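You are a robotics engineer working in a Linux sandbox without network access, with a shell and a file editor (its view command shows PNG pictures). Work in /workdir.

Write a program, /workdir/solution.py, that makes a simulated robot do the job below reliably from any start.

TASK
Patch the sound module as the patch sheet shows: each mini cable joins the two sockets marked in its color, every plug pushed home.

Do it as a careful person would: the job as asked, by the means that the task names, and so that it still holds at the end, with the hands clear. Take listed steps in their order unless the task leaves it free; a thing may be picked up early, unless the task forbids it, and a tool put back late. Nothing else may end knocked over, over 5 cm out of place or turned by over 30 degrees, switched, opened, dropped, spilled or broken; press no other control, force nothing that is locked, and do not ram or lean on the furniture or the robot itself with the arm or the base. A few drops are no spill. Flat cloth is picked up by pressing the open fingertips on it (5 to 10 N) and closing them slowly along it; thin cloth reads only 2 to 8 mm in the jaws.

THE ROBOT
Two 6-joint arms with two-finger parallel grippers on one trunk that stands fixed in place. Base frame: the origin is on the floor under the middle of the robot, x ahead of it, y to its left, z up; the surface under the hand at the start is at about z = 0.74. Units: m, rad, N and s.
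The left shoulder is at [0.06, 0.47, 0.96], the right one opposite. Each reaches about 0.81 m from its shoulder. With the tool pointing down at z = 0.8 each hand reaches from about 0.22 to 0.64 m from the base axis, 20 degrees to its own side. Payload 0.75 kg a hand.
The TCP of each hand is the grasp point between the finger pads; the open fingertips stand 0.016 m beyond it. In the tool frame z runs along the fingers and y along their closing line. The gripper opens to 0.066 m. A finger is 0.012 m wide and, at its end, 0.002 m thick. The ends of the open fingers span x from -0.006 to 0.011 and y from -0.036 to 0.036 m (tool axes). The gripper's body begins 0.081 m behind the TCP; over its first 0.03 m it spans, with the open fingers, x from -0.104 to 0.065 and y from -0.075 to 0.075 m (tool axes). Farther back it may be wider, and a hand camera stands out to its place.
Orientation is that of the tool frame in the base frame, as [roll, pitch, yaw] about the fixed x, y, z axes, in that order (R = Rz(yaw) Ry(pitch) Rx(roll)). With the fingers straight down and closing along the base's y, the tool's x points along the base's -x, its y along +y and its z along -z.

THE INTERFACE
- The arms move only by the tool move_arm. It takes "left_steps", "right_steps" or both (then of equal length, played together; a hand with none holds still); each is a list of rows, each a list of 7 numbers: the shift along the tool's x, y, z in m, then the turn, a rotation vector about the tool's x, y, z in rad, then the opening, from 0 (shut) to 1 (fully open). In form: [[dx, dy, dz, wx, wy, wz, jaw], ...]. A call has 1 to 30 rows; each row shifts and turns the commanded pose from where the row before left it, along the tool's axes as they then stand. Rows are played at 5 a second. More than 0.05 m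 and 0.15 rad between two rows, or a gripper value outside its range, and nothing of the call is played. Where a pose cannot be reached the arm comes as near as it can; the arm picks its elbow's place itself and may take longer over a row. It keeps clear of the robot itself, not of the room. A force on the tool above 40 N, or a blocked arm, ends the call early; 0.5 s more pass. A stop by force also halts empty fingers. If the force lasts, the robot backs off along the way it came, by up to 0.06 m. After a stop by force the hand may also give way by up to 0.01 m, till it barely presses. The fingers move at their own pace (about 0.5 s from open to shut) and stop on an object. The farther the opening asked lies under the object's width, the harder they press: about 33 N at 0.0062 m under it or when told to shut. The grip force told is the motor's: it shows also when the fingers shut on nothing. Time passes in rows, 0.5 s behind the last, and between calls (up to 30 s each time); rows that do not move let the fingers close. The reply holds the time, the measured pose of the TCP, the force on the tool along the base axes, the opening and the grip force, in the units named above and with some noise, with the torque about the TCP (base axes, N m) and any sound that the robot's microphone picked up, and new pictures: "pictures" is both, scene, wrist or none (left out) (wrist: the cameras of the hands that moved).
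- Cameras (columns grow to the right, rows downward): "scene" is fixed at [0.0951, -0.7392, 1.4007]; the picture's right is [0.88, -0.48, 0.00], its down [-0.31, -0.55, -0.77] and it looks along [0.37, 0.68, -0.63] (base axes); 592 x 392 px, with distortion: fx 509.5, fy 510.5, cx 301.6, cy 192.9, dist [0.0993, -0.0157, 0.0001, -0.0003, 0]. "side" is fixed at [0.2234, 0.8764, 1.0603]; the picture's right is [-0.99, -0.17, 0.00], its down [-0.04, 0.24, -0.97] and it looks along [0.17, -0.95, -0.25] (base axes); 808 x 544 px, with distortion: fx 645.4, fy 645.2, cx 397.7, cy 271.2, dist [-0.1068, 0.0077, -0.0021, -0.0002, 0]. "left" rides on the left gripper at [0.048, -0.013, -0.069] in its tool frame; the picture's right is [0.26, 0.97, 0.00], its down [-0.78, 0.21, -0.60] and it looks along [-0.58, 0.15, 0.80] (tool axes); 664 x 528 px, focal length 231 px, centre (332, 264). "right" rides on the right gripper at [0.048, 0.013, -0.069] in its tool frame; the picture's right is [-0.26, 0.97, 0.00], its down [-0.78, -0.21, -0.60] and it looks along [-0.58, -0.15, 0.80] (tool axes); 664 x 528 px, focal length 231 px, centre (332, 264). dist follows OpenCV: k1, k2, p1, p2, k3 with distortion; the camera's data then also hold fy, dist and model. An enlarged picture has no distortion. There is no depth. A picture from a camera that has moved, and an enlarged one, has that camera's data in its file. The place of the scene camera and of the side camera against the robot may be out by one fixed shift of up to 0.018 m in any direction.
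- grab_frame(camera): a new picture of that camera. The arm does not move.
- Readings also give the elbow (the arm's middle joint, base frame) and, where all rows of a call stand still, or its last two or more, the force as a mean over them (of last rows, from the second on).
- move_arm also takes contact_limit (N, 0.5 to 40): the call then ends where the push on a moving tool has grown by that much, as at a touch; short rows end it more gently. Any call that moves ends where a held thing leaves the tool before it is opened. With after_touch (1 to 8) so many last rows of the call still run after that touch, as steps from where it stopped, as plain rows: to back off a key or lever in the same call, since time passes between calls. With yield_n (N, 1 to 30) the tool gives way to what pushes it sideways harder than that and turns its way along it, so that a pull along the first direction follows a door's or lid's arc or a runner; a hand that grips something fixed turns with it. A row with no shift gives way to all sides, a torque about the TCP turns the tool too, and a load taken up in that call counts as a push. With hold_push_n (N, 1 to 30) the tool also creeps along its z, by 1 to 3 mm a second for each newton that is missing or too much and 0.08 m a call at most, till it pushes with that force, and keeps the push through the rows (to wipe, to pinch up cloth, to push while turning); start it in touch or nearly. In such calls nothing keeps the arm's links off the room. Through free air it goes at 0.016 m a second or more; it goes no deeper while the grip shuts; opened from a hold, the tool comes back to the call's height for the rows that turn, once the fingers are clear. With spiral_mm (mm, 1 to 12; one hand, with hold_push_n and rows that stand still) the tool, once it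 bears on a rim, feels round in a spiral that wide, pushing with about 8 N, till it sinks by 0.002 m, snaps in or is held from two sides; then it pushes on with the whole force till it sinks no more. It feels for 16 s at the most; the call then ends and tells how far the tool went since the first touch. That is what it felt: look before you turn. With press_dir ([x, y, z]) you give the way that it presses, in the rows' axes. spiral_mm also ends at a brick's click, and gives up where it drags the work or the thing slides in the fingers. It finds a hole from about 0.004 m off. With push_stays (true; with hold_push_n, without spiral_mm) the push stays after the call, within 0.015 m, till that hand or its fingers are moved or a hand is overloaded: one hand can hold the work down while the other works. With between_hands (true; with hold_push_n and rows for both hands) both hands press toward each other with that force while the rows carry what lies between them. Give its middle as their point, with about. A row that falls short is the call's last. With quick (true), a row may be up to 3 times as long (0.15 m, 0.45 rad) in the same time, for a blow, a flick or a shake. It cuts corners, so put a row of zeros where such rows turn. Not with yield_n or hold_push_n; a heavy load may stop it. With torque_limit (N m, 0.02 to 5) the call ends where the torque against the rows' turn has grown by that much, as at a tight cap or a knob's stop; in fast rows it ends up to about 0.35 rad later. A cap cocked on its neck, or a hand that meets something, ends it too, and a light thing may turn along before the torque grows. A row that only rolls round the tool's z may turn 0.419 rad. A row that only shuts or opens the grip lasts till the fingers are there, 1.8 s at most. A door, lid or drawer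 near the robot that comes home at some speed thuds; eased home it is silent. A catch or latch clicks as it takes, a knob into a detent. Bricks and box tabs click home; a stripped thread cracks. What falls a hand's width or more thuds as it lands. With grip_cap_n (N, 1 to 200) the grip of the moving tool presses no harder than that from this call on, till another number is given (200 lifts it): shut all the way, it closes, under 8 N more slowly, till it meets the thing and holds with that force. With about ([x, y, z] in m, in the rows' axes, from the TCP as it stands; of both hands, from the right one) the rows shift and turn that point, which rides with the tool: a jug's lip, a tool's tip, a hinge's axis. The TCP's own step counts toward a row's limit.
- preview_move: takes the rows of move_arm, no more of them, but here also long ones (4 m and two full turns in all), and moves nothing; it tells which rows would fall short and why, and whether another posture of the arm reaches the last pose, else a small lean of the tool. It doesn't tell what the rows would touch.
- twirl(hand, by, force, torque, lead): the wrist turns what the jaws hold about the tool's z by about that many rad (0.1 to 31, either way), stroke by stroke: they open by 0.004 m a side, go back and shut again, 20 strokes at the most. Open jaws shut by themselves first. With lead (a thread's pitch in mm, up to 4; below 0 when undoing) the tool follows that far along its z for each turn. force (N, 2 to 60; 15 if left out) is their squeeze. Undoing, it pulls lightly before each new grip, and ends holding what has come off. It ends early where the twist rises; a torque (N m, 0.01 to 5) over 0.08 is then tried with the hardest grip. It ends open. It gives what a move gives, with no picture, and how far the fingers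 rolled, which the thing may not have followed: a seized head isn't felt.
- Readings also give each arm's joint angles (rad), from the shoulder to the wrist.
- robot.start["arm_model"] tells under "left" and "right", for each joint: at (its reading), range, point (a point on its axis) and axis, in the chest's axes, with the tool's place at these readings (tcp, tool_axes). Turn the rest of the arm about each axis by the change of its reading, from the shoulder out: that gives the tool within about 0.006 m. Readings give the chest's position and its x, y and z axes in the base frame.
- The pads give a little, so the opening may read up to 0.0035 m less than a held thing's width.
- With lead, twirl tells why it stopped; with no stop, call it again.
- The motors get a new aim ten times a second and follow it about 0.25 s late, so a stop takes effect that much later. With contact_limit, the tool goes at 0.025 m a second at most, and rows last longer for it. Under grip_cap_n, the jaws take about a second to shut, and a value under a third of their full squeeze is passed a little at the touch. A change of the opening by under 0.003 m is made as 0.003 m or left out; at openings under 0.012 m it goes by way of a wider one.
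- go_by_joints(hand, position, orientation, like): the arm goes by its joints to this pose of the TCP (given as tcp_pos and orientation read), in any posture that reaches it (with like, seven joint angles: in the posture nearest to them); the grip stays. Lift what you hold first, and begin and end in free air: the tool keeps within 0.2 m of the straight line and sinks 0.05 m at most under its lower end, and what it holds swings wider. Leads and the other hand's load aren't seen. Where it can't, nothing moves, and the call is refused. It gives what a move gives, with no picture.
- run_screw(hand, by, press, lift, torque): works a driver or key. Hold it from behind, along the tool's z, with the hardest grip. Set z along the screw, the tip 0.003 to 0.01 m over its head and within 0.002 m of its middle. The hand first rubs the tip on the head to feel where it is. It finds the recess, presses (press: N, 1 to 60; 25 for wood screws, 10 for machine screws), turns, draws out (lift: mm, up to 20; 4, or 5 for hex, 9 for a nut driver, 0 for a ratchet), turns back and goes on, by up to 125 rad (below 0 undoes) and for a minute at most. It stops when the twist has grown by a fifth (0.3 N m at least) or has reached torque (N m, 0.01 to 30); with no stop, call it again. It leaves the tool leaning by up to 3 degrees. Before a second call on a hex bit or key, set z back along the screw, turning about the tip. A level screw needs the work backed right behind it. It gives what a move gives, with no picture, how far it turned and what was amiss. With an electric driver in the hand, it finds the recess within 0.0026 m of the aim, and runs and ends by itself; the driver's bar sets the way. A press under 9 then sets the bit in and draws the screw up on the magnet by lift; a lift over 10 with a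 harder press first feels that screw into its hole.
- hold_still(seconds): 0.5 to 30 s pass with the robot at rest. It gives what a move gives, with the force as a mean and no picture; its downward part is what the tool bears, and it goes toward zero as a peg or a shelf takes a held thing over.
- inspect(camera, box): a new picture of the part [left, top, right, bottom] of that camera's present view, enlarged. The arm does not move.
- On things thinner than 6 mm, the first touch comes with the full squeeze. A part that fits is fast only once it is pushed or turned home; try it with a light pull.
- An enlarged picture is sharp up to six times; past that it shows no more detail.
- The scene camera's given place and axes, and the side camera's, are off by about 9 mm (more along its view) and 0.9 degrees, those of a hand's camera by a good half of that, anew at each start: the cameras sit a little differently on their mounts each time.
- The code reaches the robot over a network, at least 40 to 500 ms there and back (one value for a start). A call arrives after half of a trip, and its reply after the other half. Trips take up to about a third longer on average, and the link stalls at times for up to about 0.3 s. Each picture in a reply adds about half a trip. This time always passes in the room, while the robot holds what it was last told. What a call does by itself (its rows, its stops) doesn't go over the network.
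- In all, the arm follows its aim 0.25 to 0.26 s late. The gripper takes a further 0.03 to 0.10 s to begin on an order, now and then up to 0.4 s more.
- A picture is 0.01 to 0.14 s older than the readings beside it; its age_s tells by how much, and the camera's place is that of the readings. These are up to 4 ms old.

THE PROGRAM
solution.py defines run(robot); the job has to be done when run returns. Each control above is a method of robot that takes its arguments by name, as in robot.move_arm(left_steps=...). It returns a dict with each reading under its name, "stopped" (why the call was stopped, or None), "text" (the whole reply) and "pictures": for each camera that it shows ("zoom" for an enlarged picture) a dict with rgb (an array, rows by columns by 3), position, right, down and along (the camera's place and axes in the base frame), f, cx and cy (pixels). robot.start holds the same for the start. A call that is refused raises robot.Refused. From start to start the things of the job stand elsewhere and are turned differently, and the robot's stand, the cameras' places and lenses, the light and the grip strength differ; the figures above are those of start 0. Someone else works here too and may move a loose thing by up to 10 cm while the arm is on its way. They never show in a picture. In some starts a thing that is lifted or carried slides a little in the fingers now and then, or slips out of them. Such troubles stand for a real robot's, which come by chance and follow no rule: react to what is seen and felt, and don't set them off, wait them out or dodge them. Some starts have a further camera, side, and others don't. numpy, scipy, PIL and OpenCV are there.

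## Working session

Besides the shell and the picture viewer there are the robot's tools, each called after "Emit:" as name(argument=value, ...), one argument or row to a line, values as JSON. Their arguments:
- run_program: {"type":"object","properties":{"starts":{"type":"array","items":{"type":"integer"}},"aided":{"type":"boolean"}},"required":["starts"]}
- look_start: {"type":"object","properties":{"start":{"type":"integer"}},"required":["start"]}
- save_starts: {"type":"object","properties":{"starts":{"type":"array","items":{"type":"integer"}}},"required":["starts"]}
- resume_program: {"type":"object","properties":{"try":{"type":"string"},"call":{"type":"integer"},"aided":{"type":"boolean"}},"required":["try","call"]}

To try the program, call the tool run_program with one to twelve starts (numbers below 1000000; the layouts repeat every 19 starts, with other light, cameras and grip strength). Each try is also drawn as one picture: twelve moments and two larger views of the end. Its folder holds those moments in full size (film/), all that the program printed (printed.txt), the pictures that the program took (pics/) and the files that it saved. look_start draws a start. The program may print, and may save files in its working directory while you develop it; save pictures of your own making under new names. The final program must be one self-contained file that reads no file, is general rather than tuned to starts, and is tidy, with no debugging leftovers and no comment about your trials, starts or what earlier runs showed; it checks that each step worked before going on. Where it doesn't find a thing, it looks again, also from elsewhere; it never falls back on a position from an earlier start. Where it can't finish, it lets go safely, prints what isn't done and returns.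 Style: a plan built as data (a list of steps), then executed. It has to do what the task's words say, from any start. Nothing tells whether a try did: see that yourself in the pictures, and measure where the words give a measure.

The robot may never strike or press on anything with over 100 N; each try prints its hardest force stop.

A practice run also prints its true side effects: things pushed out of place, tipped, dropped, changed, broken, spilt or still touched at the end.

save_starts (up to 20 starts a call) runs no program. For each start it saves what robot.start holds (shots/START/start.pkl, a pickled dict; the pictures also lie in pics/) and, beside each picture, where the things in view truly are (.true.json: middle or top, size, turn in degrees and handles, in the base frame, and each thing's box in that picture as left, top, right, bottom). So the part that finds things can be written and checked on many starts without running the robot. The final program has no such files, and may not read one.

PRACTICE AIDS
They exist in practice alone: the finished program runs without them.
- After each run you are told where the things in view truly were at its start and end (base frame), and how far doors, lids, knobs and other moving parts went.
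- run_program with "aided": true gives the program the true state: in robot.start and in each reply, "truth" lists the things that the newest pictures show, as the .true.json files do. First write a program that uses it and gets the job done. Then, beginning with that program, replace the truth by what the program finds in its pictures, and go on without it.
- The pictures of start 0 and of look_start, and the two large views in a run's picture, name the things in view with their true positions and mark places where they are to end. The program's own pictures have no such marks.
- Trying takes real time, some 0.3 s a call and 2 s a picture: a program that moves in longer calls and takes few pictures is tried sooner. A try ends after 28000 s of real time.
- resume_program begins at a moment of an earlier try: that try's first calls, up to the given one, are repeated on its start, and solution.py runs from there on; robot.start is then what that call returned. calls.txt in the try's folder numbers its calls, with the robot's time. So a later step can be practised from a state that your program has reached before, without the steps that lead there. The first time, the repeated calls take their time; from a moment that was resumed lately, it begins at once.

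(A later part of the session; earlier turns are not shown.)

Emit:
run_program(
  starts=[72,73,74,75,76,77,78,79,80,81,82,83],
)

```text
start 72: the program ran to its end; ended at 884 s after 552 calls; force stops 0; side effects: none; picture: runs/037_start72/film.png
truly, at the start (base frame, m): yellow mini cable middle [0.4, 0.426, 0.742]; yellow mini plug middle [0.301, 0.432, 0.745], turned -82.0 degrees; yellow mini plug middle [0.306, 0.395, 0.745], turned -82.0 degrees; green mini cable middle [0.488, 0.258, 0.742]; green mini plug middle [0.421, 0.29, 0.745], turned -127.0 degrees; green mini plug middle [0.398, 0.26, 0.745], turned -127.0 degrees; red mini cable middle [0.54, -0.212, 0.743]; red mini plug middle [0.442, -0.207, 0.746], turned -82.0 degrees; red mini plug middle [0.446, -0.245, 0.745], turned -82.0 degrees; purple mini cable middle [0.411, 0.324, 0.742]; purple mini plug middle [0.318, 0.349, 0.745], turned -100.0 degrees; purple mini plug middle [0.311, 0.312, 0.745], turned -100.0 degrees; blue mini cable middle [0.414, -0.196, 0.742]; blue mini plug middle [0.321, -0.162, 0.745], turned -99.0 degrees; blue mini plug middle [0.315, -0.199, 0.745], turned -99.0 degrees; orange mini cable middle [0.352, -0.328, 0.742]
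truly, at the end (base frame, m): yellow mini cable middle [0.426, 0.102, 0.873]; yellow mini plug middle [0.393, 0.175, 0.796], turned -114.0 degrees; yellow mini plug middle [0.389, 0.034, 0.796], turned -177.0 degrees; green mini cable middle [0.439, 0.098, 0.828]; green mini plug middle [0.391, 0.081, 0.796], turned -163.0 degrees; green mini plug middle [0.391, 0.128, 0.796], turned -100.0 degrees; red mini cable middle [0.362, -0.01, 0.823]; red mini plug middle [0.433, -0.014, 0.796], turned -49.0 degrees; red mini plug middle [0.345, 0.035, 0.796], turned -106.0 degrees; purple mini cable middle [0.402, 0.074, 0.869]; purple mini plug middle [0.347, 0.129, 0.796], turned -51.0 degrees; purple mini plug middle [0.388, -0.013, 0.796], turned -175.0 degrees; blue mini cable middle [0.418, -0.002, 0.867]; blue mini plug middle [0.343, -0.012, 0.796], turned -2.0 degrees; blue mini plug middle [0.432, -0.061, 0.796], turned -53.0 degrees; orange mini cable middle [0.403, 0.023, 0.869]

start 73: the program ran to its end; ended at 809 s after 581 calls; force stops 1, the hardest at 45 N; side effects: none; picture: runs/037_start73/film.png
truly, at the start (base frame, m): yellow mini cable middle [0.557, 0.347, 0.744]; yellow mini plug middle [0.46, 0.383, 0.746], turned -103.0 degrees; yellow mini plug middle [0.462, 0.345, 0.746], turned -101.0 degrees; green mini cable middle [0.427, 0.222, 0.742]; green mini plug middle [0.334, 0.259, 0.745], turned -97.0 degrees; green mini plug middle [0.33, 0.222, 0.745], turned -97.0 degrees; red mini cable middle [0.58, -0.282, 0.744]; red mini plug middle [0.475, -0.288, 0.745], turned -80.0 degrees; red mini plug middle [0.496, -0.324, 0.745], turned -79.0 degrees; purple mini cable middle [0.517, 0.294, 0.742]; purple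 mini plug middle [0.42, 0.287, 0.745], turned -75.0 degrees; purple mini plug middle [0.426, 0.253, 0.745], turned -74.0 degrees; blue mini cable middle [0.574, -0.246, 0.742]; blue mini plug middle [0.486, -0.208, 0.745], turned -101.0 degrees; blue mini plug middle [0.472, -0.242, 0.745], turned -103.0 degrees; orange mini cable middle [0.41, -0.327, 0.742]
truly, at the end (base frame, m): yellow mini cable middle [0.463, 0.018, 0.864]; yellow mini plug middle [0.476, 0.111, 0.796], turned 139.0 degrees; yellow mini plug middle [0.473, -0.03, 0.796], turned -46.0 degrees; green mini cable middle [0.461, 0.001, 0.871]; green mini plug middle [0.475, 0.064, 0.797], turned -104.0 degrees; green mini plug middle [0.474, 0.017, 0.796], turned 148.0 degrees; red mini cable middle [0.453, -0.042, 0.815]; red mini plug middle [0.516, -0.078, 0.796], turned -6.0 degrees; red mini plug middle [0.428, -0.029, 0.796], turned 10.0 degrees; purple mini cable middle [0.481, 0.002, 0.872]; purple mini plug middle [0.43, 0.065, 0.796], turned -106.0 degrees; purple mini plug middle [0.472, -0.077, 0.796], turned -102.0 degrees; blue mini cable middle [0.494, -0.065, 0.872]; blue mini plug middle [0.427, -0.076, 0.796], turned -48.0 degrees; blue mini plug middle [0.515, -0.125, 0.796], turned -17.0 degrees; orange mini cable middle [0.479, -0.04, 0.872]

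start 74: the program ran to its end; ended at 1011 s after 722 calls; force stops 0; side effects: none; picture: runs/037_start74/film.png
truly, at the start (base frame, m): yellow mini cable middle [0.475, 0.471, 0.742]; yellow mini plug middle [0.378, 0.489, 0.745], turned -89.0 degrees; yellow mini plug middle [0.378, 0.451, 0.745], turned -89.0 degrees; green mini cable middle [0.386, 0.322, 0.742]; green mini plug middle [0.289, 0.341, 0.745], turned -89.0 degrees; green mini plug middle [0.29, 0.303, 0.745], turned -89.0 degrees; red mini cable middle [0.441, -0.199, 0.742]; red mini plug middle [0.344, -0.18, 0.745], turned -90.0 degrees; red mini plug middle [0.344, -0.218, 0.745], turned -90.0 degrees; purple mini cable middle [0.381, 0.384, 0.742]; purple mini plug middle [0.287, 0.416, 0.745], turned -98.0 degrees; purple mini plug middle [0.282, 0.378, 0.745], turned -98.0 degrees; blue mini cable middle [0.434, -0.076, 0.742]; blue mini plug middle [0.335, -0.1, 0.745], turned -55.0 degrees; blue mini plug middle [0.357, -0.131, 0.745], turned -55.0 degrees; orange mini cable middle [0.446, -0.283, 0.742]
truly, at the end (base frame, m): yellow mini cable middle [0.413, 0.139, 0.823]; yellow mini plug middle [0.419, 0.082, 0.796], turned -98.0 degrees; yellow mini plug middle [0.405, 0.223, 0.796], turned -104.0 degrees; green mini cable middle [0.461, 0.159, 0.863]; green mini plug middle [0.41, 0.176, 0.796], turned -95.0 degrees; green mini plug middle [0.414, 0.129, 0.796], turned -115.0 degrees; red mini cable middle [0.444, 0.093, 0.874]; red mini plug middle [0.374, 0.078, 0.796], turned 8.0 degrees; red mini plug middle [0.468, 0.04, 0.796], turned -70.0 degrees; purple mini cable middle [0.415, 0.122, 0.863]; purple mini plug middle [0.365, 0.171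, 0.796], turned -73.0 degrees; purple mini plug middle [0.423, 0.035, 0.796], turned -147.0 degrees; blue mini cable middle [0.433, -0.003, 0.81]; blue mini plug middle [0.379, 0.031, 0.796], turned -19.0 degrees; blue mini plug middle [0.473, -0.007, 0.796], turned 103.0 degrees; orange mini cable middle [0.411, 0.081, 0.852]

start 75: the program ran to its end; ended at 952 s after 649 calls; force stops 0; side effects: none; picture: runs/037_start75/film.png
truly, at the start (base frame, m): yellow mini cable middle [0.45, 0.267, 0.742]; yellow mini plug middle [0.355, 0.238, 0.745], turned -62.0 degrees; yellow mini plug middle [0.373, 0.204, 0.745], turned -62.0 degrees; green mini cable middle [0.593, 0.167, 0.744]; green mini plug middle [0.525, 0.203, 0.745], turned -99.0 degrees; green mini plug middle [0.519, 0.165, 0.745], turned -99.0 degrees; red mini cable middle [0.612, -0.326, 0.742]; red mini plug middle [0.514, -0.335, 0.745], turned -74.0 degrees; red mini plug middle [0.524, -0.371, 0.745], turned -74.0 degrees; purple mini cable middle [0.549, 0.248, 0.743]; purple mini plug middle [0.451, 0.26, 0.746], turned -86.0 degrees; purple mini plug middle [0.453, 0.222, 0.745], turned -85.0 degrees; blue mini cable middle [0.521, -0.229, 0.742]; blue mini plug middle [0.423, -0.252, 0.745], turned -57.0 degrees; blue mini plug middle [0.443, -0.283, 0.745], turned -57.0 degrees; orange mini cable middle [0.476, -0.478, 0.742]
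truly, at the end (base frame, m): yellow mini cable middle [0.519, -0.008, 0.849]; yellow mini plug middle [0.477, 0.071, 0.796], turned -162.0 degrees; yellow mini plug middle [0.468, -0.07, 0.796], turned -114.0 degrees; green mini cable middle [0.482, -0.037, 0.862]; green mini plug middle [0.474, 0.024, 0.796], turned -115.0 degrees; green mini plug middle [0.471, -0.023, 0.796], turned -118.0 degrees; red mini cable middle [0.462, -0.09, 0.889]; red mini plug middle [0.423, -0.067, 0.796], turned 5.0 degrees; red mini plug middle [0.51, -0.12, 0.796], turned -11.0 degrees; purple mini cable middle [0.437, -0.053, 0.814]; purple mini plug middle [0.465, -0.117, 0.796], turned -119.0 degrees; purple mini plug middle [0.429, 0.027, 0.796], turned -116.0 degrees; blue mini cable middle [0.425, -0.134, 0.82]; blue mini plug middle [0.42, -0.114, 0.797], turned 123.0 degrees; blue mini plug middle [0.507, -0.166, 0.796], turned -31.0 degrees; orange mini cable middle [0.471, -0.079, 0.876]

start 76: the program ran to its end; ended at 722 s after 520 calls; force stops 0; side effects: none; picture: runs/037_start76/film.png
truly, at the start (base frame, m): yellow mini cable middle [0.493, 0.395, 0.742]; yellow mini plug middle [0.394, 0.391, 0.745], turned -76.0 degrees; yellow mini plug middle [0.403, 0.354, 0.745], turned -76.0 degrees; green mini cable middle [0.554, 0.212, 0.742]; green mini plug middle [0.501, 0.23, 0.745], turned -100.0 degrees; green mini plug middle [0.494, 0.192, 0.745], turned -100.0 degrees; red mini cable middle [0.402, -0.258, 0.747]; red mini plug middle [0.305, -0.271, 0.745], turned -70.0 degrees; red mini plug middle [0.318, -0.306, 0.745], turned -70.0 degrees; purple mini cable middle [0.44, 0.289, 0.742]; purple mini plug middle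 [0.345, 0.263, 0.745], turned -64.0 degrees; purple mini plug middle [0.361, 0.229, 0.745], turned -64.0 degrees; blue mini cable middle [0.491, -0.252, 0.742]; blue mini plug middle [0.406, -0.2, 0.745], turned -110.0 degrees; blue mini plug middle [0.393, -0.236, 0.745], turned -110.0 degrees; orange mini cable middle [0.488, -0.416, 0.742]
truly, at the end (base frame, m): yellow mini cable middle [0.498, 0.046, 0.87]; yellow mini plug middle [0.455, 0.117, 0.796], turned -100.0 degrees; yellow mini plug middle [0.464, -0.024, 0.796], turned -155.0 degrees; green mini cable middle [0.483, 0.041, 0.846]; green mini plug middle [0.458, 0.07, 0.796], turned -95.0 degrees; green mini plug middle [0.461, 0.023, 0.796], turned -135.0 degrees; red mini cable middle [0.445, -0.066, 0.811]; red mini plug middle [0.512, -0.068, 0.796], turned -13.0 degrees; red mini plug middle [0.419, -0.027, 0.796], turned -76.0 degrees; purple mini cable middle [0.448, -0.012, 0.871]; purple mini plug middle [0.413, 0.067, 0.796], turned -120.0 degrees; purple mini plug middle [0.467, -0.071, 0.796], turned -85.0 degrees; blue mini cable middle [0.486, -0.058, 0.872]; blue mini plug middle [0.422, -0.074, 0.796], turned -19.0 degrees; blue mini plug middle [0.515, -0.115, 0.796], turned -13.0 degrees; orange mini cable middle [0.474, -0.032, 0.871]

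start 77: the program ran to its end; ended at 1058 s after 651 calls; force stops 0; side effects: none; picture: runs/037_start77/film.png
truly, at the start (base frame, m): yellow mini cable middle [0.414, 0.289, 0.742]; yellow mini plug middle [0.315, 0.285, 0.745], turned -77.0 degrees; yellow mini plug middle [0.324, 0.248, 0.745], turned -77.0 degrees; green mini cable middle [0.445, 0.129, 0.744]; green mini plug middle [0.347, 0.141, 0.746], turned -87.0 degrees; green mini plug middle [0.35, 0.103, 0.745], turned -86.0 degrees; red mini cable middle [0.502, -0.425, 0.742]; red mini plug middle [0.422, -0.367, 0.745], turned -115.0 degrees; red mini plug middle [0.406, -0.401, 0.745], turned -115.0 degrees; purple mini cable middle [0.368, 0.151, 0.742]; purple mini plug middle [0.272, 0.175, 0.745], turned -92.0 degrees; purple mini plug middle [0.27, 0.137, 0.745], turned -92.0 degrees; blue mini cable middle [0.414, -0.298, 0.742]; blue mini plug middle [0.317, -0.317, 0.745], turned -68.0 degrees; blue mini plug middle [0.331, -0.352, 0.745], turned -68.0 degrees; orange mini cable middle [0.38, -0.383, 0.746]
truly, at the end (base frame, m): yellow mini cable middle [0.367, -0.096, 0.827]; yellow mini plug middle [0.371, 0.016, 0.796], turned -109.0 degrees; yellow mini plug middle [0.389, -0.123, 0.797], turned 163.0 degrees; green mini cable middle [0.411, -0.029, 0.82]; green mini plug middle [0.383, -0.077, 0.796], turned -115.0 degrees; green mini plug middle [0.377, -0.03, 0.796], turned 0.0 degrees; red mini cable middle [0.379, -0.12, 0.846]; red mini plug middle [0.439, -0.164, 0.796], turned -58.0 degrees; red mini plug middle [0.344, -0.129, 0.796], turned -83.0 degrees; purple mini cable middle [0.394, -0.094, 0.872]; purple mini plug middle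 [0.332, -0.036, 0.796], turned -121.0 degrees; purple mini plug middle [0.395, -0.17, 0.796], turned -111.0 degrees; blue mini cable middle [0.441, -0.14, 0.852]; blue mini plug middle [0.345, -0.166, 0.8], turned -34.0 degrees; blue mini plug middle [0.446, -0.211, 0.796], turned -92.0 degrees; orange mini cable middle [0.392, -0.139, 0.879]

start 78: the program ran to its end; ended at 801 s after 541 calls; force stops 0; side effects: none; picture: runs/037_start78/film.png
truly, at the start (base frame, m): yellow mini cable middle [0.45, 0.451, 0.742]; yellow mini plug middle [0.351, 0.452, 0.745], turned -79.0 degrees; yellow mini plug middle [0.358, 0.415, 0.745], turned -79.0 degrees; green mini cable middle [0.405, 0.241, 0.742]; green mini plug middle [0.311, 0.273, 0.745], turned -98.0 degrees; green mini plug middle [0.306, 0.235, 0.745], turned -98.0 degrees; red mini cable middle [0.508, -0.262, 0.743]; red mini plug middle [0.418, -0.223, 0.745], turned -103.0 degrees; red mini plug middle [0.409, -0.259, 0.746], turned -100.0 degrees; purple mini cable middle [0.387, 0.347, 0.742]; purple mini plug middle [0.287, 0.347, 0.745], turned -79.0 degrees; purple mini plug middle [0.295, 0.31, 0.745], turned -79.0 degrees; blue mini cable middle [0.407, -0.263, 0.745]; blue mini plug middle [0.338, -0.189, 0.745], turned -129.0 degrees; blue mini plug middle [0.32, -0.221, 0.745], turned -125.0 degrees; orange mini cable middle [0.403, -0.307, 0.742]
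truly, at the end (base frame, m): yellow mini cable middle [0.441, 0.079, 0.875]; yellow mini plug middle [0.415, 0.157, 0.796], turned -150.0 degrees; yellow mini plug middle [0.408, 0.017, 0.796], turned -166.0 degrees; green mini cable middle [0.457, 0.079, 0.867]; green mini plug middle [0.412, 0.111, 0.796], turned -98.0 degrees; green mini plug middle [0.41, 0.064, 0.796], turned -165.0 degrees; red mini cable middle [0.395, 0.007, 0.821]; red mini plug middle [0.45, -0.032, 0.796], turned -57.0 degrees; red mini plug middle [0.363, 0.019, 0.796], turned -62.0 degrees; purple mini cable middle [0.418, 0.044, 0.874]; purple mini plug middle [0.367, 0.113, 0.796], turned -104.0 degrees; purple mini plug middle [0.405, -0.03, 0.797], turned -160.0 degrees; blue mini cable middle [0.436, -0.026, 0.871]; blue mini plug middle [0.361, -0.028, 0.796], turned -12.0 degrees; blue mini plug middle [0.448, -0.079, 0.796], turned -77.0 degrees; orange mini cable middle [0.412, 0.004, 0.876]

start 79: the program ran to its end; ended at 842 s after 540 calls; force stops 0; side effects: none; picture: runs/037_start79/film.png
truly, at the start (base frame, m): yellow mini cable middle [0.457, 0.362, 0.742]; yellow mini plug middle [0.364, 0.398, 0.745], turned -100.0 degrees; yellow mini plug middle [0.357, 0.361, 0.745], turned -100.0 degrees; green mini cable middle [0.586, 0.23, 0.752]; green mini plug middle [0.511, 0.282, 0.745], turned -116.0 degrees; green mini plug middle [0.494, 0.246, 0.745], turned -116.0 degrees; red mini cable middle [0.561, -0.242, 0.744]; red mini plug middle [0.464, -0.222, 0.746], turned -94.0 degrees; red mini plug middle [0.465, -0.248, 0.746], turned -98.0 degrees; purple mini cable middle [0.535, 0.306, 0.743]; purple mini plug middle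 [0.446, 0.357, 0.746], turned -111.0 degrees; purple mini plug middle [0.439, 0.317, 0.745], turned -110.0 degrees; blue mini cable middle [0.484, -0.194, 0.742]; blue mini plug middle [0.391, -0.171, 0.745], turned -101.0 degrees; blue mini plug middle [0.384, -0.208, 0.745], turned -101.0 degrees; orange mini cable middle [0.482, -0.253, 0.742]
truly, at the end (base frame, m): yellow mini cable middle [0.541, 0.083, 0.87]; yellow mini plug middle [0.508, 0.162, 0.796], turned -137.0 degrees; yellow mini plug middle [0.5, 0.021, 0.796], turned -141.0 degrees; green mini cable middle [0.551, 0.098, 0.834]; green mini plug middle [0.503, 0.068, 0.796], turned -160.0 degrees; green mini plug middle [0.505, 0.115, 0.796], turned -66.0 degrees; red mini cable middle [0.465, -0.024, 0.838]; red mini plug middle [0.455, 0.023, 0.796], turned -10.0 degrees; red mini plug middle [0.542, -0.029, 0.796], turned -73.0 degrees; purple mini cable middle [0.498, 0.039, 0.875]; purple mini plug middle [0.46, 0.117, 0.796], turned -88.0 degrees; purple mini plug middle [0.497, -0.026, 0.796], turned -168.0 degrees; blue mini cable middle [0.503, -0.026, 0.883]; blue mini plug middle [0.453, -0.024, 0.796], turned 33.0 degrees; blue mini plug middle [0.54, -0.076, 0.796], turned -29.0 degrees; orange mini cable middle [0.502, 0.006, 0.878]

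start 80: the program ran to its end; ended at 838 s after 619 calls; force stops 1, the hardest at 43 N; side effects: none; picture: runs/037_start80/film.png
truly, at the start (base frame, m): yellow mini cable middle [0.385, 0.452, 0.742]; yellow mini plug middle [0.286, 0.449, 0.745], turned -77.0 degrees; yellow mini plug middle [0.294, 0.412, 0.745], turned -77.0 degrees; green mini cable middle [0.545, 0.264, 0.743]; green mini plug middle [0.457, 0.284, 0.746], turned -86.0 degrees; green mini plug middle [0.44, 0.246, 0.745], turned -89.0 degrees; red mini cable middle [0.363, -0.202, 0.742]; red mini plug middle [0.265, -0.205, 0.745], turned -77.0 degrees; red mini plug middle [0.273, -0.242, 0.745], turned -77.0 degrees; purple mini cable middle [0.554, 0.314, 0.743]; purple mini plug middle [0.457, 0.353, 0.745], turned -101.0 degrees; purple mini plug middle [0.46, 0.311, 0.745], turned -104.0 degrees; blue mini cable middle [0.459, -0.165, 0.743]; blue mini plug middle [0.362, -0.15, 0.745], turned -89.0 degrees; blue mini plug middle [0.363, -0.188, 0.745], turned -89.0 degrees; orange mini cable middle [0.435, -0.279, 0.742]
truly, at the end (base frame, m): yellow mini cable middle [0.383, 0.035, 0.861]; yellow mini plug middle [0.404, 0.137, 0.796], turned -131.0 degrees; yellow mini plug middle [0.365, 0.001, 0.796], turned 172.0 degrees; green mini cable middle [0.397, 0.02, 0.861]; green mini plug middle [0.391, 0.092, 0.796], turned -130.0 degrees; green mini plug middle [0.378, 0.047, 0.796], turned -158.0 degrees; red mini cable middle [0.312, -0.048, 0.818]; red mini plug middle [0.322, 0.014, 0.796], turned 5.0 degrees; red mini plug middle [0.396, -0.056, 0.796], turned -83.0 degrees; purple mini cable middle [0.334, 0.023, 0.814]; purple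 mini plug middle [0.352, -0.044, 0.797], turned -123.0 degrees; purple mini plug middle [0.348, 0.104, 0.796], turned 167.0 degrees; blue mini cable middle [0.368, -0.048, 0.878]; blue mini plug middle [0.309, -0.032, 0.796], turned 40.0 degrees; blue mini plug middle [0.383, -0.101, 0.796], turned -26.0 degrees; orange mini cable middle [0.307, -0.015, 0.823]

start 81: the program ran to its end; ended at 1062 s after 664 calls; force stops 0; side effects: none; picture: runs/037_start81/film.png
truly, at the start (base frame, m): yellow mini cable middle [0.522, 0.473, 0.742]; yellow mini plug middle [0.425, 0.493, 0.745], turned -90.0 degrees; yellow mini plug middle [0.425, 0.455, 0.745], turned -90.0 degrees; green mini cable middle [0.564, 0.343, 0.742]; green mini plug middle [0.466, 0.331, 0.745], turned -72.0 degrees; green mini plug middle [0.478, 0.295, 0.745], turned -72.0 degrees; red mini cable middle [0.454, -0.214, 0.742]; red mini plug middle [0.364, -0.174, 0.745], turned -106.0 degrees; red mini plug middle [0.356, -0.209, 0.745], turned -102.0 degrees; purple mini cable middle [0.434, 0.246, 0.779]; purple mini plug middle [0.364, 0.289, 0.745], turned -104.0 degrees; purple mini plug middle [0.355, 0.252, 0.745], turned -104.0 degrees; blue mini cable middle [0.595, -0.149, 0.742]; blue mini plug middle [0.508, -0.1, 0.745], turned -108.0 degrees; blue mini plug middle [0.496, -0.136, 0.745], turned -108.0 degrees; orange mini cable middle [0.512, -0.297, 0.742]
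truly, at the end (base frame, m): yellow mini cable middle [0.522, 0.133, 0.881]; yellow mini plug middle [0.503, 0.211, 0.796], turned -142.0 degrees; yellow mini plug middle [0.505, 0.07, 0.796], turned -161.0 degrees; green mini cable middle [0.547, 0.135, 0.871]; green mini plug middle [0.504, 0.164, 0.796], turned -90.0 degrees; green mini plug middle [0.504, 0.117, 0.796], turned -132.0 degrees; red mini cable middle [0.477, 0.021, 0.825]; red mini plug middle [0.46, 0.07, 0.796], turned -8.0 degrees; red mini plug middle [0.55, 0.024, 0.796], turned -67.0 degrees; purple mini cable middle [0.451, 0.088, 0.814]; purple mini plug middle [0.459, 0.163, 0.796], turned -76.0 degrees; purple mini plug middle [0.505, 0.023, 0.796], turned -173.0 degrees; blue mini cable middle [0.524, 0.03, 0.877]; blue mini plug middle [0.461, 0.022, 0.796], turned -12.0 degrees; blue mini plug middle [0.551, -0.023, 0.796], turned -34.0 degrees; orange mini cable middle [0.503, 0.059, 0.879]

start 82: the program ran to its end; ended at 959 s after 638 calls; force stops 0; side effects: none; picture: runs/037_start82/film.png
truly, at the start (base frame, m): yellow mini cable middle [0.552, 0.315, 0.744]; yellow mini plug middle [0.483, 0.386, 0.745], turned -124.0 degrees; yellow mini plug middle [0.462, 0.354, 0.746], turned -124.0 degrees; green mini cable middle [0.506, 0.244, 0.742]; green mini plug middle [0.409, 0.226, 0.745], turned -69.0 degrees; green mini plug middle [0.423, 0.191, 0.745], turned -69.0 degrees; red mini cable middle [0.419, -0.289, 0.742]; red mini plug middle [0.323, -0.267, 0.745], turned -92.0 degrees; red mini plug middle [0.322, -0.305, 0.745], turned -92.0 degrees; purple mini cable middle [0.463, 0.304, 0.742]; purple mini plug middle [0.365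, 0.313, 0.745], turned -84.0 degrees; purple mini plug middle [0.367, 0.275, 0.745], turned -84.0 degrees; blue mini cable middle [0.407, -0.192, 0.742]; blue mini plug middle [0.308, -0.192, 0.745], turned -78.0 degrees; blue mini plug middle [0.316, -0.23, 0.745], turned -78.0 degrees; orange mini cable middle [0.561, -0.387, 0.742]
truly, at the end (base frame, m): yellow mini cable middle [0.498, 0.031, 0.874]; yellow mini plug middle [0.471, -0.033, 0.796], turned -56.0 degrees; yellow mini plug middle [0.477, 0.108, 0.796], turned -107.0 degrees; green mini cable middle [0.522, 0.035, 0.866]; green mini plug middle [0.475, 0.061, 0.796], turned -94.0 degrees; green mini plug middle [0.473, 0.014, 0.796], turned -155.0 degrees; red mini cable middle [0.44, -0.075, 0.834]; red mini plug middle [0.426, -0.031, 0.796], turned -33.0 degrees; red mini plug middle [0.514, -0.081, 0.796], turned -9.0 degrees; purple mini cable middle [0.422, -0.035, 0.814]; purple mini plug middle [0.43, 0.063, 0.796], turned -96.0 degrees; purple mini plug middle [0.469, -0.079, 0.796], turned -116.0 degrees; blue mini cable middle [0.494, -0.067, 0.869]; blue mini plug middle [0.424, -0.077, 0.796], turned -24.0 degrees; blue mini plug middle [0.512, -0.128, 0.796], turned -32.0 degrees; orange mini cable middle [0.431, -0.063, 0.845]

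start 83: the program ran to its end; ended at 915 s after 585 calls; force stops 0; side effects: none; picture: runs/037_start83/film.png
truly, at the start (base frame, m): yellow mini cable middle [0.631, 0.494, 0.742]; yellow mini plug middle [0.533, 0.506, 0.745], turned -86.0 degrees; yellow mini plug middle [0.535, 0.468, 0.745], turned -86.0 degrees; green mini cable middle [0.459, 0.313, 0.742]; green mini plug middle [0.361, 0.32, 0.745], turned -83.0 degrees; green mini plug middle [0.366, 0.282, 0.745], turned -83.0 degrees; red mini cable middle [0.478, -0.206, 0.742]; red mini plug middle [0.399, -0.175, 0.745], turned -124.0 degrees; red mini plug middle [0.377, -0.207, 0.745], turned -124.0 degrees; purple mini cable middle [0.501, 0.398, 0.742]; purple mini plug middle [0.403, 0.409, 0.745], turned -85.0 degrees; purple mini plug middle [0.406, 0.371, 0.745], turned -85.0 degrees; blue mini cable middle [0.424, -0.074, 0.742]; blue mini plug middle [0.359, -0.003, 0.745], turned -87.0 degrees; blue mini plug middle [0.361, -0.041, 0.745], turned -87.0 degrees; orange mini cable middle [0.561, -0.244, 0.742]
truly, at the end (base frame, m): yellow mini cable middle [0.55, 0.139, 0.866]; yellow mini plug middle [0.513, 0.216, 0.796], turned -149.0 degrees; yellow mini plug middle [0.508, 0.075, 0.796], turned -133.0 degrees; green mini cable middle [0.557, 0.142, 0.867]; green mini plug middle [0.512, 0.169, 0.796], turned -97.0 degrees; green mini plug middle [0.51, 0.122, 0.796], turned -134.0 degrees; red mini cable middle [0.49, 0.033, 0.838]; red mini plug middle [0.463, 0.077, 0.797], turned 60.0 degrees; red mini plug middle [0.552, 0.026, 0.796], turned -54.0 degrees; purple mini cable middle [0.524, 0.107, 0.869]; purple mini plug middle [0.467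, 0.171, 0.796], turned -100.0 degrees; purple mini plug middle [0.507, 0.028, 0.796], turned -156.0 degrees; blue mini cable middle [0.494, -0.001, 0.811]; blue mini plug middle [0.462, 0.03, 0.796], turned -104.0 degrees; blue mini plug middle [0.55, -0.021, 0.796], turned 26.0 degrees; orange mini cable middle [0.52, 0.061, 0.869]
```

```bash
cd /workdir; for s in 72 73 74 75 76 77 78 79 80 81 82 83; do echo "== $s"; grep -E "^(green|yellow|red|purple|blue|orange|survey|check|parking):|^Not done|Error|STOPPED" runs/037_start$s/out.txt | cut -c1-150; done; ls runs/037_start77
```

```text
== 72
== 73
   STOPPED 28 stopped in row 6 (left hand): the force on the tool passed its limit at 45 N (the readings are from after the stop); the commanded pose 
== 74
blue: the right hand pushes the blue plug away
blue: the right hand pushes the blue plug away
orange: the orange plug is not where it was expected
orange: the orange plug is not where it was expected
orange: the orange plug is not in its socket
== 75
green: the right hand does not get round the green plug
blue: the blue plug has shifted in the left hand
orange: the orange plug is not in its socket
== 76
== 77
   STOPPED 274 stopped in row 11 (left hand): the arm was blocked; the commanded pose is now the measured one
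blue: a move ended early (stopped in row 11 (left hand): the arm was blocked; the commanded pose is now the measured one)
   STOPPED 281 stopped in row 10 (left hand): the arm was blocked; the commanded pose is now the measured one
blue: a move ended early (stopped in row 10 (left hand): the arm was blocked; the commanded pose is now the measured one)
   STOPPED 288 stopped in row 8 (left hand): the arm was blocked; the commanded pose is now the measured one
blue: a move ended early (stopped in row 8 (left hand): the arm was blocked; the commanded pose is now the measured one)
   STOPPED 294 stopped in row 6 (left hand): the arm was blocked; the commanded pose is now the measured one
blue: a move ended early (stopped in row 6 (left hand): the arm was blocked; the commanded pose is now the measured one)
   STOPPED 301 stopped in row 4 (left hand): the arm was blocked; the commanded pose is now the measured one
blue: a move ended early (stopped in row 4 (left hand): the arm was blocked; the commanded pose is now the measured one)
   STOPPED 308 stopped in row 5 (left hand): the arm was blocked; the commanded pose is now the measured one
blue: a move ended early (stopped in row 5 (left hand): the arm was blocked; the commanded pose is now the measured one)
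   STOPPED 315 stopped in row 7 (left hand): the arm was blocked; the commanded pose is now the measured one
blue: a move ended early (stopped in row 7 (left hand): the arm was blocked; the commanded pose is now the measured one)
   STOPPED 322 stopped in row 10 (left hand): the arm was blocked; the commanded pose is now the measured one
blue: a move ended early (stopped in row 10 (left hand): the arm was blocked; the commanded pose is now the measured one)
   STOPPED 329 stopped in row 8 (left hand): the arm was blocked; the commanded pose is now the measured one
blue: a move ended early (stopped in row 8 (left hand): the arm was blocked; the commanded pose is now the measured one)
   STOPPED 336 stopped in row 8 (left hand): the arm was blocked; the commanded pose is now the measured one
blue: a move ended early (stopped in row 8 (left hand): the arm was blocked; the commanded pose is now the measured one)
   STOPPED 343 stopped in row 3 (left hand): the arm was blocked; the commanded pose is now the measured one
blue: a move ended early (stopped in row 3 (left hand): the arm was blocked; the commanded pose is now the measured one)
   STOPPED 351 stopped in row 9 (left hand): the arm was blocked; the commanded pose is now the measured one
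blue: a move ended early (stopped in row 9 (left hand): the arm was blocked; the commanded pose is now the measured one)
   STOPPED 358 stopped in row 8 (left hand): the arm was blocked; the commanded pose is now the measured one
blue: a move ended early (stopped in row 8 (left hand): the arm was blocked; the commanded pose is now the measured one)
   STOPPED 365 stopped in row 8 (left hand): the arm was blocked; the commanded pose is now the measured one
blue: a move ended early (stopped in row 8 (left hand): the arm was blocked; the commanded pose is now the measured one)
   STOPPED 372 stopped in row 9 (left hand): the arm was blocked; the commanded pose is now the measured one
blue: a move ended early (stopped in row 9 (left hand): the arm was blocked; the commanded pose is now the measured one)
   STOPPED 379 stopped in row 4 (left hand): the arm was blocked; the commanded pose is now the measured one
Not done: the blue cable is not patched.
== 78
== 79
== 80
blue: the blue plug has been moved
   STOPPED 468 stopped in row 5 (right hand): the force on the tool passed its limit at 43 N (the readings are from after the stop); the commanded pos
blue: the module has moved
== 81
   STOPPED 102 stopped in row 6 (right hand): the arm was blocked; the commanded pose is now the measured one
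   STOPPED 105 stopped in row 6 (right hand): the arm was blocked; the commanded pose is now the measured one
   STOPPED 108 stopped in row 6 (right hand): the arm was blocked; the commanded pose is now the measured one
   STOPPED 113 stopped in row 5 (right hand): the arm was blocked; the commanded pose is now the measured one
green: the green plug is jammed
green: the green plug is not seen in its socket
green: the green plug is not seen in its socket
== 82
red: the red plug did not find its socket
== 83
blue: the right hand pushes the blue plug away
calls.txt
film
film.png
log.pkl
out.txt
pics
printed.txt
shots.pkl
solution.py
start.pkl
```

```bash
cd /workdir && cat exp/lg.sh; grep -n -E "^\[" runs/037_start77/out.txt | awk '{print}' | cut -c1-90 | tail -50
```

```text
#!/bin/bash
cut -c1-${W:-130} /workdir/runs/$1/out.txt | sed -E 's/ cpu=[0-9]+ w=[0-9:]+//; s/ +/ /g' | grep -v -E "^ (${X:-zzz}|option|aim|feel)" 
313:[349 t=560 cpu=71 w=12:52:25] hover ('left', (0, 4), 48)
317:[352 t=569 cpu=71 w=12:54:46] recover blue
319:[356 t=574 cpu=72 w=12:55:53] hover ('left', (0, 4), 48)
323:[359 t=580 cpu=72 w=12:57:35] recover blue
325:[363 t=585 cpu=73 w=12:58:38] hover ('left', (0, 4), 48)
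329:[366 t=592 cpu=73 w=13:00:08] recover blue
331:[370 t=596 cpu=74 w=13:01:05] hover ('left', (0, 4), 48)
335:[373 t=603 cpu=74 w=13:02:32] recover blue
337:[377 t=607 cpu=74 w=13:03:29] put_down
339:[379 t=611 cpu=75 w=13:04:16] recover blue
340:[381 t=614 cpu=75 w=13:04:47] put_down
342:[384 t=617 cpu=77 w=13:05:02] pick red
353:[397 t=638 cpu=82 w=13:06:29] swivel right
362:[408 t=656 cpu=83 w=13:08:16] lift right
363:[411 t=670 cpu=84 w=13:09:51] take_hanging left
371:[424 t=688 cpu=86 w=13:11:30] spread
374:[427 t=694 cpu=87 w=13:12:09] hover ('right', (2, 4), 48)
378:[431 t=702 cpu=90 w=13:12:56] enter ('right', (2, 4), 48)
392:[441 t=717 cpu=92 w=13:15:53] push_home ('right', (2, 4), 48)
393:[442 t=720 cpu=92 w=13:16:11] take_standing ('right', (2, 4), 48)
401:[454 t=735 cpu=94 w=13:17:37] hover ('left', (0, 3), 48)
404:[457 t=742 cpu=95 w=13:18:26] enter ('left', (0, 3), 48)
418:[467 t=756 cpu=98 w=13:20:24] push_home ('left', (0, 3), 48)
422:[472 t=765 cpu=99 w=13:21:45] pick purple
434:[485 t=783 cpu=103 w=13:22:31] swivel left
439:[492 t=795 cpu=104 w=13:23:19] lift left
440:[495 t=808 cpu=104 w=13:24:13] take_hanging right
448:[508 t=825 cpu=106 w=13:25:57] spread
451:[511 t=832 cpu=107 w=13:26:46] hover ('left', (0, 1), 48)
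454:[513 t=836 cpu=108 w=13:27:13] enter ('left', (0, 1), 48)
468:[523 t=851 cpu=111 w=13:29:41] push_home ('left', (0, 1), 48)
469:[524 t=853 cpu=111 w=13:30:01] take_standing ('left', (0, 1), 48)
477:[536 t=869 cpu=113 w=13:31:41] hover ('right', (1, 4), 48)
480:[539 t=876 cpu=114 w=13:32:41] enter ('right', (1, 4), 48)
494:[549 t=890 cpu=116 w=13:34:54] push_home ('right', (1, 4), 48)
498:[554 t=898 cpu=117 w=13:35:38] pick orange
509:[569 t=918 cpu=120 w=13:36:29] swivel right
512:[574 t=931 cpu=120 w=13:37:30] lift right
513:[577 t=944 cpu=120 w=13:38:39] take_hanging left
521:[590 t=962 cpu=123 w=13:39:56] spread
524:[593 t=969 cpu=123 w=13:40:26] hover ('left', (0, 2), 48)
527:[595 t=974 cpu=125 w=13:40:47] enter ('left', (0, 2), 48)
544:[607 t=992 cpu=129 w=13:42:37] push_home ('left', (0, 2), 48)
549:[613 t=1000 cpu=130 w=13:43:24] hover ('right', (1, 5), 48)
552:[616 t=1007 cpu=130 w=13:44:15] enter ('right', (1, 5), 48)
569:[628 t=1023 cpu=133 w=13:46:44] push_home ('right', (1, 5), 48)
574:[633 t=1032 cpu=134 w=13:47:55] take_standing ('right', (1, 5), 48)
583:[647 t=1048 cpu=136 w=13:49:16] look_over
586:[650 t=1051 cpu=140 w=13:49:29] finish
587:[650 t=1051 cpu=140 w=13:49:29] put_down
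```

```bash
cd /workdir && W=170 exp/lg.sh 037_start77 | awk '/pick blue/{f=1} f' | head -75; sed -n '255,290p' runs/037_start77/calls.txt | cut -c1-200
```

```text
[203 t=327] pick blue
 pick [inf, 0.75, inf, 4.91] right [ 0.303 -0.344 0.737] 85.0 0.024499999999999997
 flanks 0.0 0.0 0 -1
 over [ -1.3 -13.2 -36.3] [ 0.309 -0.3556 0.7427] [-0.95 -0.3 -0.01] [0.5 0.5 2.3]
 over [ 0.1 -2.6 1.8] [ 0.3093 -0.3584 0.7443] [-0.95 -0.3 -0.01] [-3.7 -0.5 1.9]
 touch 9.2 short 5.4 0.7594 [-12.5 -6.2 23.8]
 neighbour 0.0137
 touch 6.3 short 1.5 0.7589 [-3.8 -1.3 5.4]
 shut 0.0098 [ 3.6 1.3 -2.5]
 resting [ 0.001 0.018 -0.002] 150 1.4 [-0.1 0.5 -0.6 0.2 0.6 0.7] 0.025
[219 t=349] swivel right
 swivel 0.0099 47.2 [ 0.1 -4.5 13.2]
 grip 1.09 gain 0.44 back 26.3 depth 2.8 [56.7 1. ]
[224 t=359] lift right
[227 t=372] take_hanging left
 approach -10 28 0.051 [-0.56 -0.1 1.85 -0.94 1.06 0.79] [0.316 0.02 0.973] [ 0. -0. -1.]
 approach -10 35 0.052 [-0.66 -0.09 2.06 -1.07 0.85 0.98] [0.296 0.053 0.947] [ 0.14 0.04 -0.99]
 home [-62.4 -8.9 52.2] 2.4 [ 0.13 0.07 -0.99] [ 5. -2.9 -0.2]
 home [-18.5 -0. 10.2] 3.6 [ 0.13 0.08 -0.99] [-2. 3.7 -0.7]
 home [ 1.7 1.1 -3.2] 4.1 [ 0.14 0.03 -0.99] [-4.3 3.9 -1.1]
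 home [-0.2 -2.3 -1.5] 2.3 [ 0.13 0.06 -0.99] [ 3.2 -3.9 -0.4]
 shut 0.0095 [ 1.9 -1.2 -0.9]
 grip 1.08 gain 0.45 back 31.1 depth 8.8 [48.9 -2.9]
[242 t=392] spread
 grip 1.21 gain 0.07 back 32.1 depth 11.2 [44.2 -3.5]
 grip 1.14 gain 0.11 back 26.2 depth 2.4 [58.3 -0.3]
[245 t=398] hover ('right', (2, 5), 48)
 hover 2.67 [ 0.89 0.54 2.17 -1.84 0.81 2.63]
 panel [ 2.1 8.4 -3.4] 83 0.95
[247 t=403] enter ('right', (2, 5), 48)
 grip 1.15 gain 0.4 back 27.3 depth 1.7 [64.2 1.1]
 pin [-2.1 -1.3 25. ] [-6.7 1.4] 66 0.86 [-2.4 -1.8 1. ] 1
 grip 1.14 gain 0.04 back 27.5 depth 2.0 [66.6 2.7]
 pin [-1.8 2.8 7.4] [-1. 0.8] 88 0.87 [-0.2 0.7 1.6] 2
 crossing 0
 try -0.3 [0. 0. 0.] 1.5
 grip 1.12 gain 0.02 back 26.9 depth 1.1 [64.4 1.3]
 pin [ 4.2 4.8 14.6] [2. 0.3] 78 0.88 [-1.6 -0.8 1.7] 3
 grip 1.11 gain 0.02 back 27.2 depth 1.7 [63.1 1.3]
 pin [ 3.1 4. 12.3] [1.9 0.1] 76 0.86 [-0.6 -0.4 1.4] 4
 standing 1.07 [ 0.6 -0.1 -3.4] [ 2.3 -2.4] rim 3.7 held [ 0.1 -0. -3.3] [-3.9 -2.4 4.5]
 drive 5 False [ 0.4 -0.7 -4.7] [-9.3 -5.1 5.5]
 standing 1.06 [-0.2 -0. -7.6] [-0.2 -1.9] rim 7.6 held [ 0.6 -0.1 -7.5] [-9.3 -5.1 5.5]
[259 t=419] push_home ('right', (2, 5), 48)
[260 t=421] take_standing ('right', (2, 5), 48)
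 standing 1.28 [-0.7 -0. -7.5] [-2.1 -1.2] rim 7.5 held [ 2.3 -6.3 -7.5] [-1.5 -0.2 -2.7]
 regrip [ 1. -1. -0.4]
 shut 0.0095 [0.7 1.4 0.4]
 HEARD 266 heard: snap
 drive 30 True [-0.9 -0.7 -6.6] [-2. -2.1 5.5]
 standing 1.07 [ -0.7 0.1 -14.3] [-2.2 0.3] rim 14.2 held [ 0.6 -0.2 -14.1] [-2. -2.1 5.5]
 drive 34 False [-0.3 0.2 -0.9] [ 4.8 2.2 -0.3]
 standing 1.05 [ -0.8 -0.1 -14. ] [-1.2 0. ] rim 14.1 held [ 0.2 -0.3 -16.2] [ 4.8 2.2 -0.3]
[272 t=437] hover ('left', (0, 4), 48)
 hover 2.65 [-1.18 1.07 0.85 0.24 0.42 -0.26]
 STOPPED 274 stopped in row 11 (left hand): the arm was blocked; the commanded pose is now the measured one
blue: a move ended early (stopped in row 11 (left hand): the arm was blocked; the commanded pose is now the measured one)
[275 t=446] recover blue
 grip 1.05 gain 0.28 back 31.2 depth 8.8 [49.4 -1.3]
[279 t=450] hover ('left', (0, 4), 48)
 hover 2.41 [-1.23 1.08 0.85 0.62 0.47 -0.77]
 STOPPED 281 stopped in row 10 (left hand): the arm was blocked; the commanded pose is now the measured one
blue: a move ended early (stopped in row 10 (left hand): the arm was blocked; the commanded pose is now the measured one)
[282 t=458] recover blue
 grip 1.01 gain 0.16 back 31.3 depth 9.3 [49.5 -1.1]
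[286 t=462] hover ('left', (0, 4), 48)
 hover 2.41 [-1.23 1.08 0.85 0.62 0.47 -0.77]
 STOPPED 288 stopped in row 8 (left hand): the arm was blocked; the commanded pose is now the measured one
blue: a move ended early (stopped in row 8 (left hand): the arm was blocked; the commanded pose is now the measured one)
[289 t=468] recover blue
 grip 0.99 gain 0.16 back 31.2 depth 8.9 [48.9 -0.8]
[293 t=473] hover ('left', (0, 4), 48)
 hover 2.41 [-1.19 1.05 0.91 0.31 0.34 -0.34]
 STOPPED 294 stopped in row 6 (left hand): the arm was blocked; the commanded pose is now the measured one
blue: a move ended early (stopped in row 6 (left hand): the arm was blocked; the commanded pose is now the measured one)
255 412.5 s inspect
256 415.9 s move_arm
257 416.1 s inspect
258 418.8 s move_arm
259 419.1 s inspect
260 421.1 s move_arm
261 423.1 s move_arm
262 423.4 s inspect
263 425.1 s move_arm
264 425.4 s inspect
265 427.2 s move_arm
266 429.4 s move_arm
267 429.7 s inspect
268 432.3 s move_arm
269 432.6 s inspect
270 434.1 s move_arm
271 435.3 s move_arm
272 436.7 s move_arm
273 440.6 s move_arm
274 443.5 s move_arm
275 445.7 s move_arm
276 446.7 s move_arm
277 447.0 s inspect
278 448.3 s move_arm
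279 450.1 s move_arm
280 452.6 s move_arm
281 455.2 s move_arm
282 457.5 s move_arm
283 458.5 s move_arm
284 458.8 s inspect
285 460.2 s move_arm
286 461.9 s move_arm
287 464.2 s move_arm
288 466.4 s move_arm
289 468.4 s move_arm
290 469.4 s move_arm
```

View /workdir/runs/037_start77/film.png

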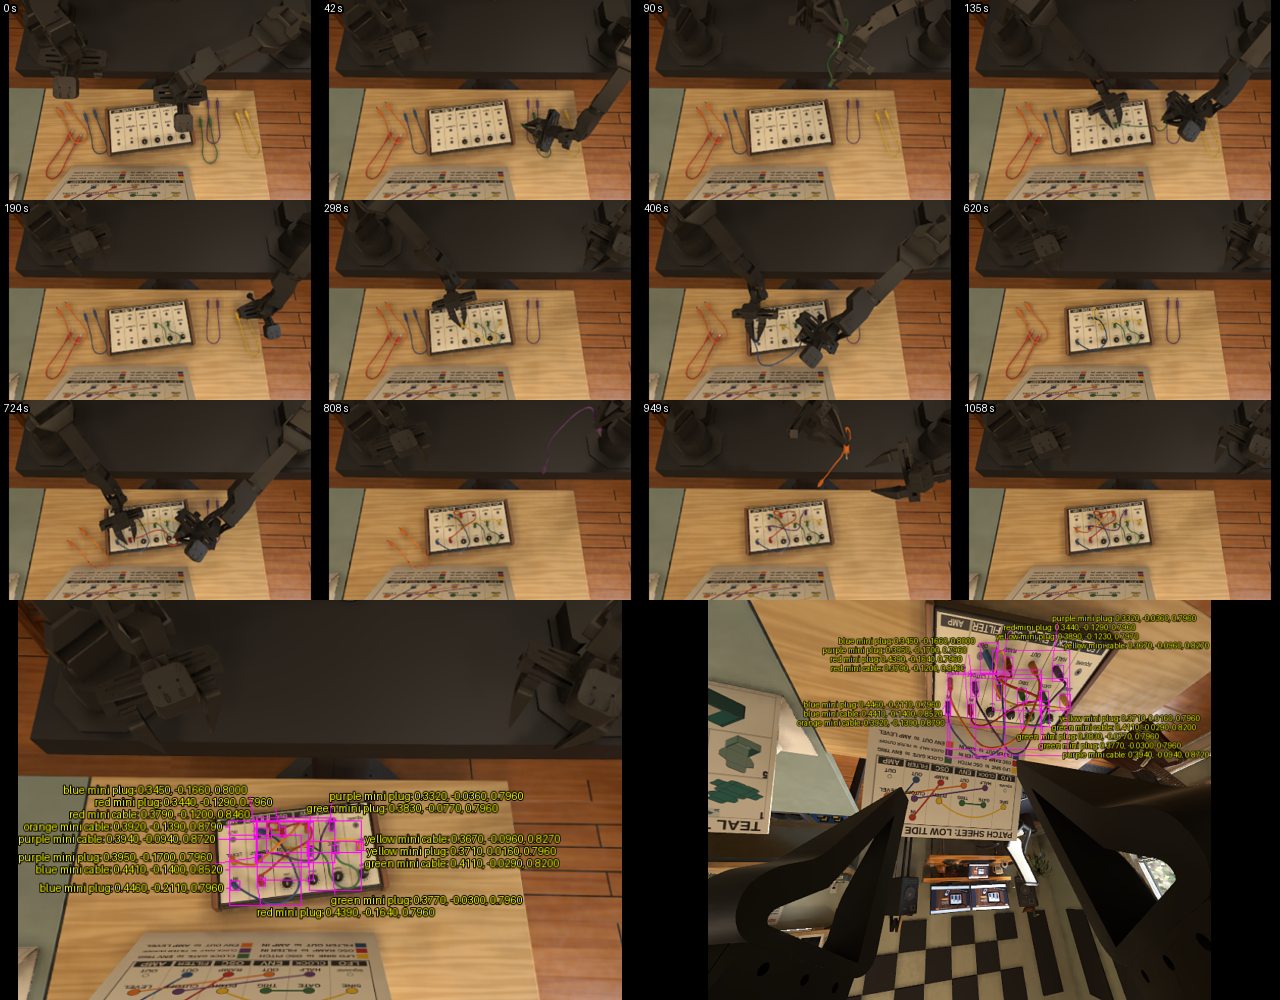

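```bash
cd /workdir && cat exp/dv.py exp/v.py exp/ed.py
```

```text
import sys; sys.path.insert(0,'/workdir/exp')
from core import *; import json,glob,pickle,time
np.set_printoptions(precision=4, suppress=True, linewidth=170)
def data(f):
    d=json.load(open(f[:-4]+'.json')); d['rgb']=cv2.imread(f)[:,:,::-1].copy(); return d
def load(f): return Picture(data(f))
def pics(run): return [f for f in sorted(glob.glob(f'/workdir/runs/{run}/pics/*.png')) if '/000_' not in f]
def dots(im,U,col=(0,255,0),r=1):
    for u in np.reshape(U,(-1,2)):
        if abs(u).max()<3000: cv2.circle(im,tuple(np.round(u*8).astype(int)),int(8*r),col,-1,cv2.LINE_AA,3)
def mont(ims,n,w,name='a'):
    ims=[cv2.resize(a,(w,int(w*a.shape[0]/a.shape[1])),interpolation=cv2.INTER_AREA if w<a.shape[1] else cv2.INTER_CUBIC) for a in ims]
    h=max(a.shape[0] for a in ims); ims=[np.pad(a,((0,h-a.shape[0]),(0,0),(0,0))) for a in ims]
    while len(ims)%n: ims.append(ims[0]*0)
    cv2.imwrite(f'/workdir/v/{name}.png',np.vstack([np.hstack(ims[i:i+n]) for i in range(0,len(ims),n)]))
def text(im,t,y=18,s=0.7): cv2.putText(im,str(t),(4,y),0,s,(0,0,0),4); cv2.putText(im,str(t),(4,y),0,s,(0,255,255),1)
def log(run):
    out=[]; f=open(f'/workdir/runs/{run}/log.pkl','rb')
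    while True:
        try: out.append(pickle.load(f))
        except EOFError: return {e['n']:e for e in out}
def drawplug(im,p,plug,col=(0,255,0),r=1.5):
    dots(im,p.pixel(plug_outline(plug)[0]),col,r); dots(im,p.pixel(plug[:3,3]),(255,255,0),2)
class O: pass
def shots(run):
    """(n, entry, file) for each picture call of a run"""
    L=log(run); own=[e for n,e in sorted(L.items()) if e['name'] in('inspect','grab_frame')]; F=pics(run)
    return [(e['n'],e,f) for e,f in zip(own[::-1],F[::-1])][::-1]
def seen(e,f):
    a=O(); vars(a).update([a for a in e['arms'] if a['name']==e['kw']['camera']][0]); p=load(f); p.pose=a.pose@a.mount
    if a.grip: g=O(); vars(g).update(a.grip); a.grip=g
    for sign in [-a.side] if a.grip else [-1,1]: p.hide(carry(inverse(a.mount),finger_corners(a.opening,sign)))
    return a,p
def ang(g): return np.degrees(np.arctan2(g[:2,2],g[2,2])).round(1)
def shots(run):
    L=log(run); own=[e for n,e in sorted(L.items()) if e['name'] in('inspect','grab_frame')]; F=[f for f in pics(run)]
    return [(e['n'],e,f) for e,f in zip(own[::-1],F[::-1])][::-1]
def jshots(run):
    """n -> raw picture dict (rgb still JPEG)"""
    out={}; f=open(f'/workdir/runs/{run}/shots.pkl','rb')
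    while True:
        try: e=pickle.load(f); out[e['n']]=e
        except EOFError: return out
def bgr(e): return cv2.imdecode(np.frombuffer(e['rgb'],np.uint8),1)
def jseen(L,S,n):
    e=L[n]; a=O(); vars(a).update([a for a in e['arms'] if a['name']==e['kw']['camera']][0]); p=Picture(dict(S[n],rgb=bgr(S[n])[:,:,::-1].copy())); p.pose=a.pose@a.mount
    if a.grip: g=O(); vars(g).update(a.grip); a.grip=g
    if e['name']=='inspect':
        for sign in [-a.side] if a.grip else [-1,1]: p.hide(carry(inverse(a.mount),finger_corners(a.opening,sign)))
    return a,p
from dv import *
# v.py RUN cols width n1 n2 ... (a-b for ranges)
run=sys.argv[1]; cols,w=int(sys.argv[2]),int(sys.argv[3]); S=jshots(run); ns=[]
for a in sys.argv[4:]:
    if '-' in a: lo,hi=map(int,a.split('-')); ns+=[n for n in sorted(S) if lo<=n<=hi]
    else: ns.append(int(a))
ims=[]
for n in ns:
    im=bgr(S[n]); im=cv2.resize(im,(w,int(w*im.shape[0]/im.shape[1])),interpolation=cv2.INTER_AREA); text(im,f"{n} {S[n]['cam']}"); ims.append(im)
mont(ims,cols,w); print(ns)
def path(p): return p if '/' in p else f'/workdir/src/{p}.py'
def sub(p,a,b,n=1):
    p=path(p); s=open(p).read(); assert s.count(a)>=1,(p,a); open(p,'w').write(s.replace(a,b) if n==0 else s.replace(a,b,n))
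def between(p,a,b,new):
    p=path(p); s=open(p).read(); i=s.index(a); j=s.index(b,i) if b else len(s); open(p,'w').write(s[:i]+new+s[j:])
```

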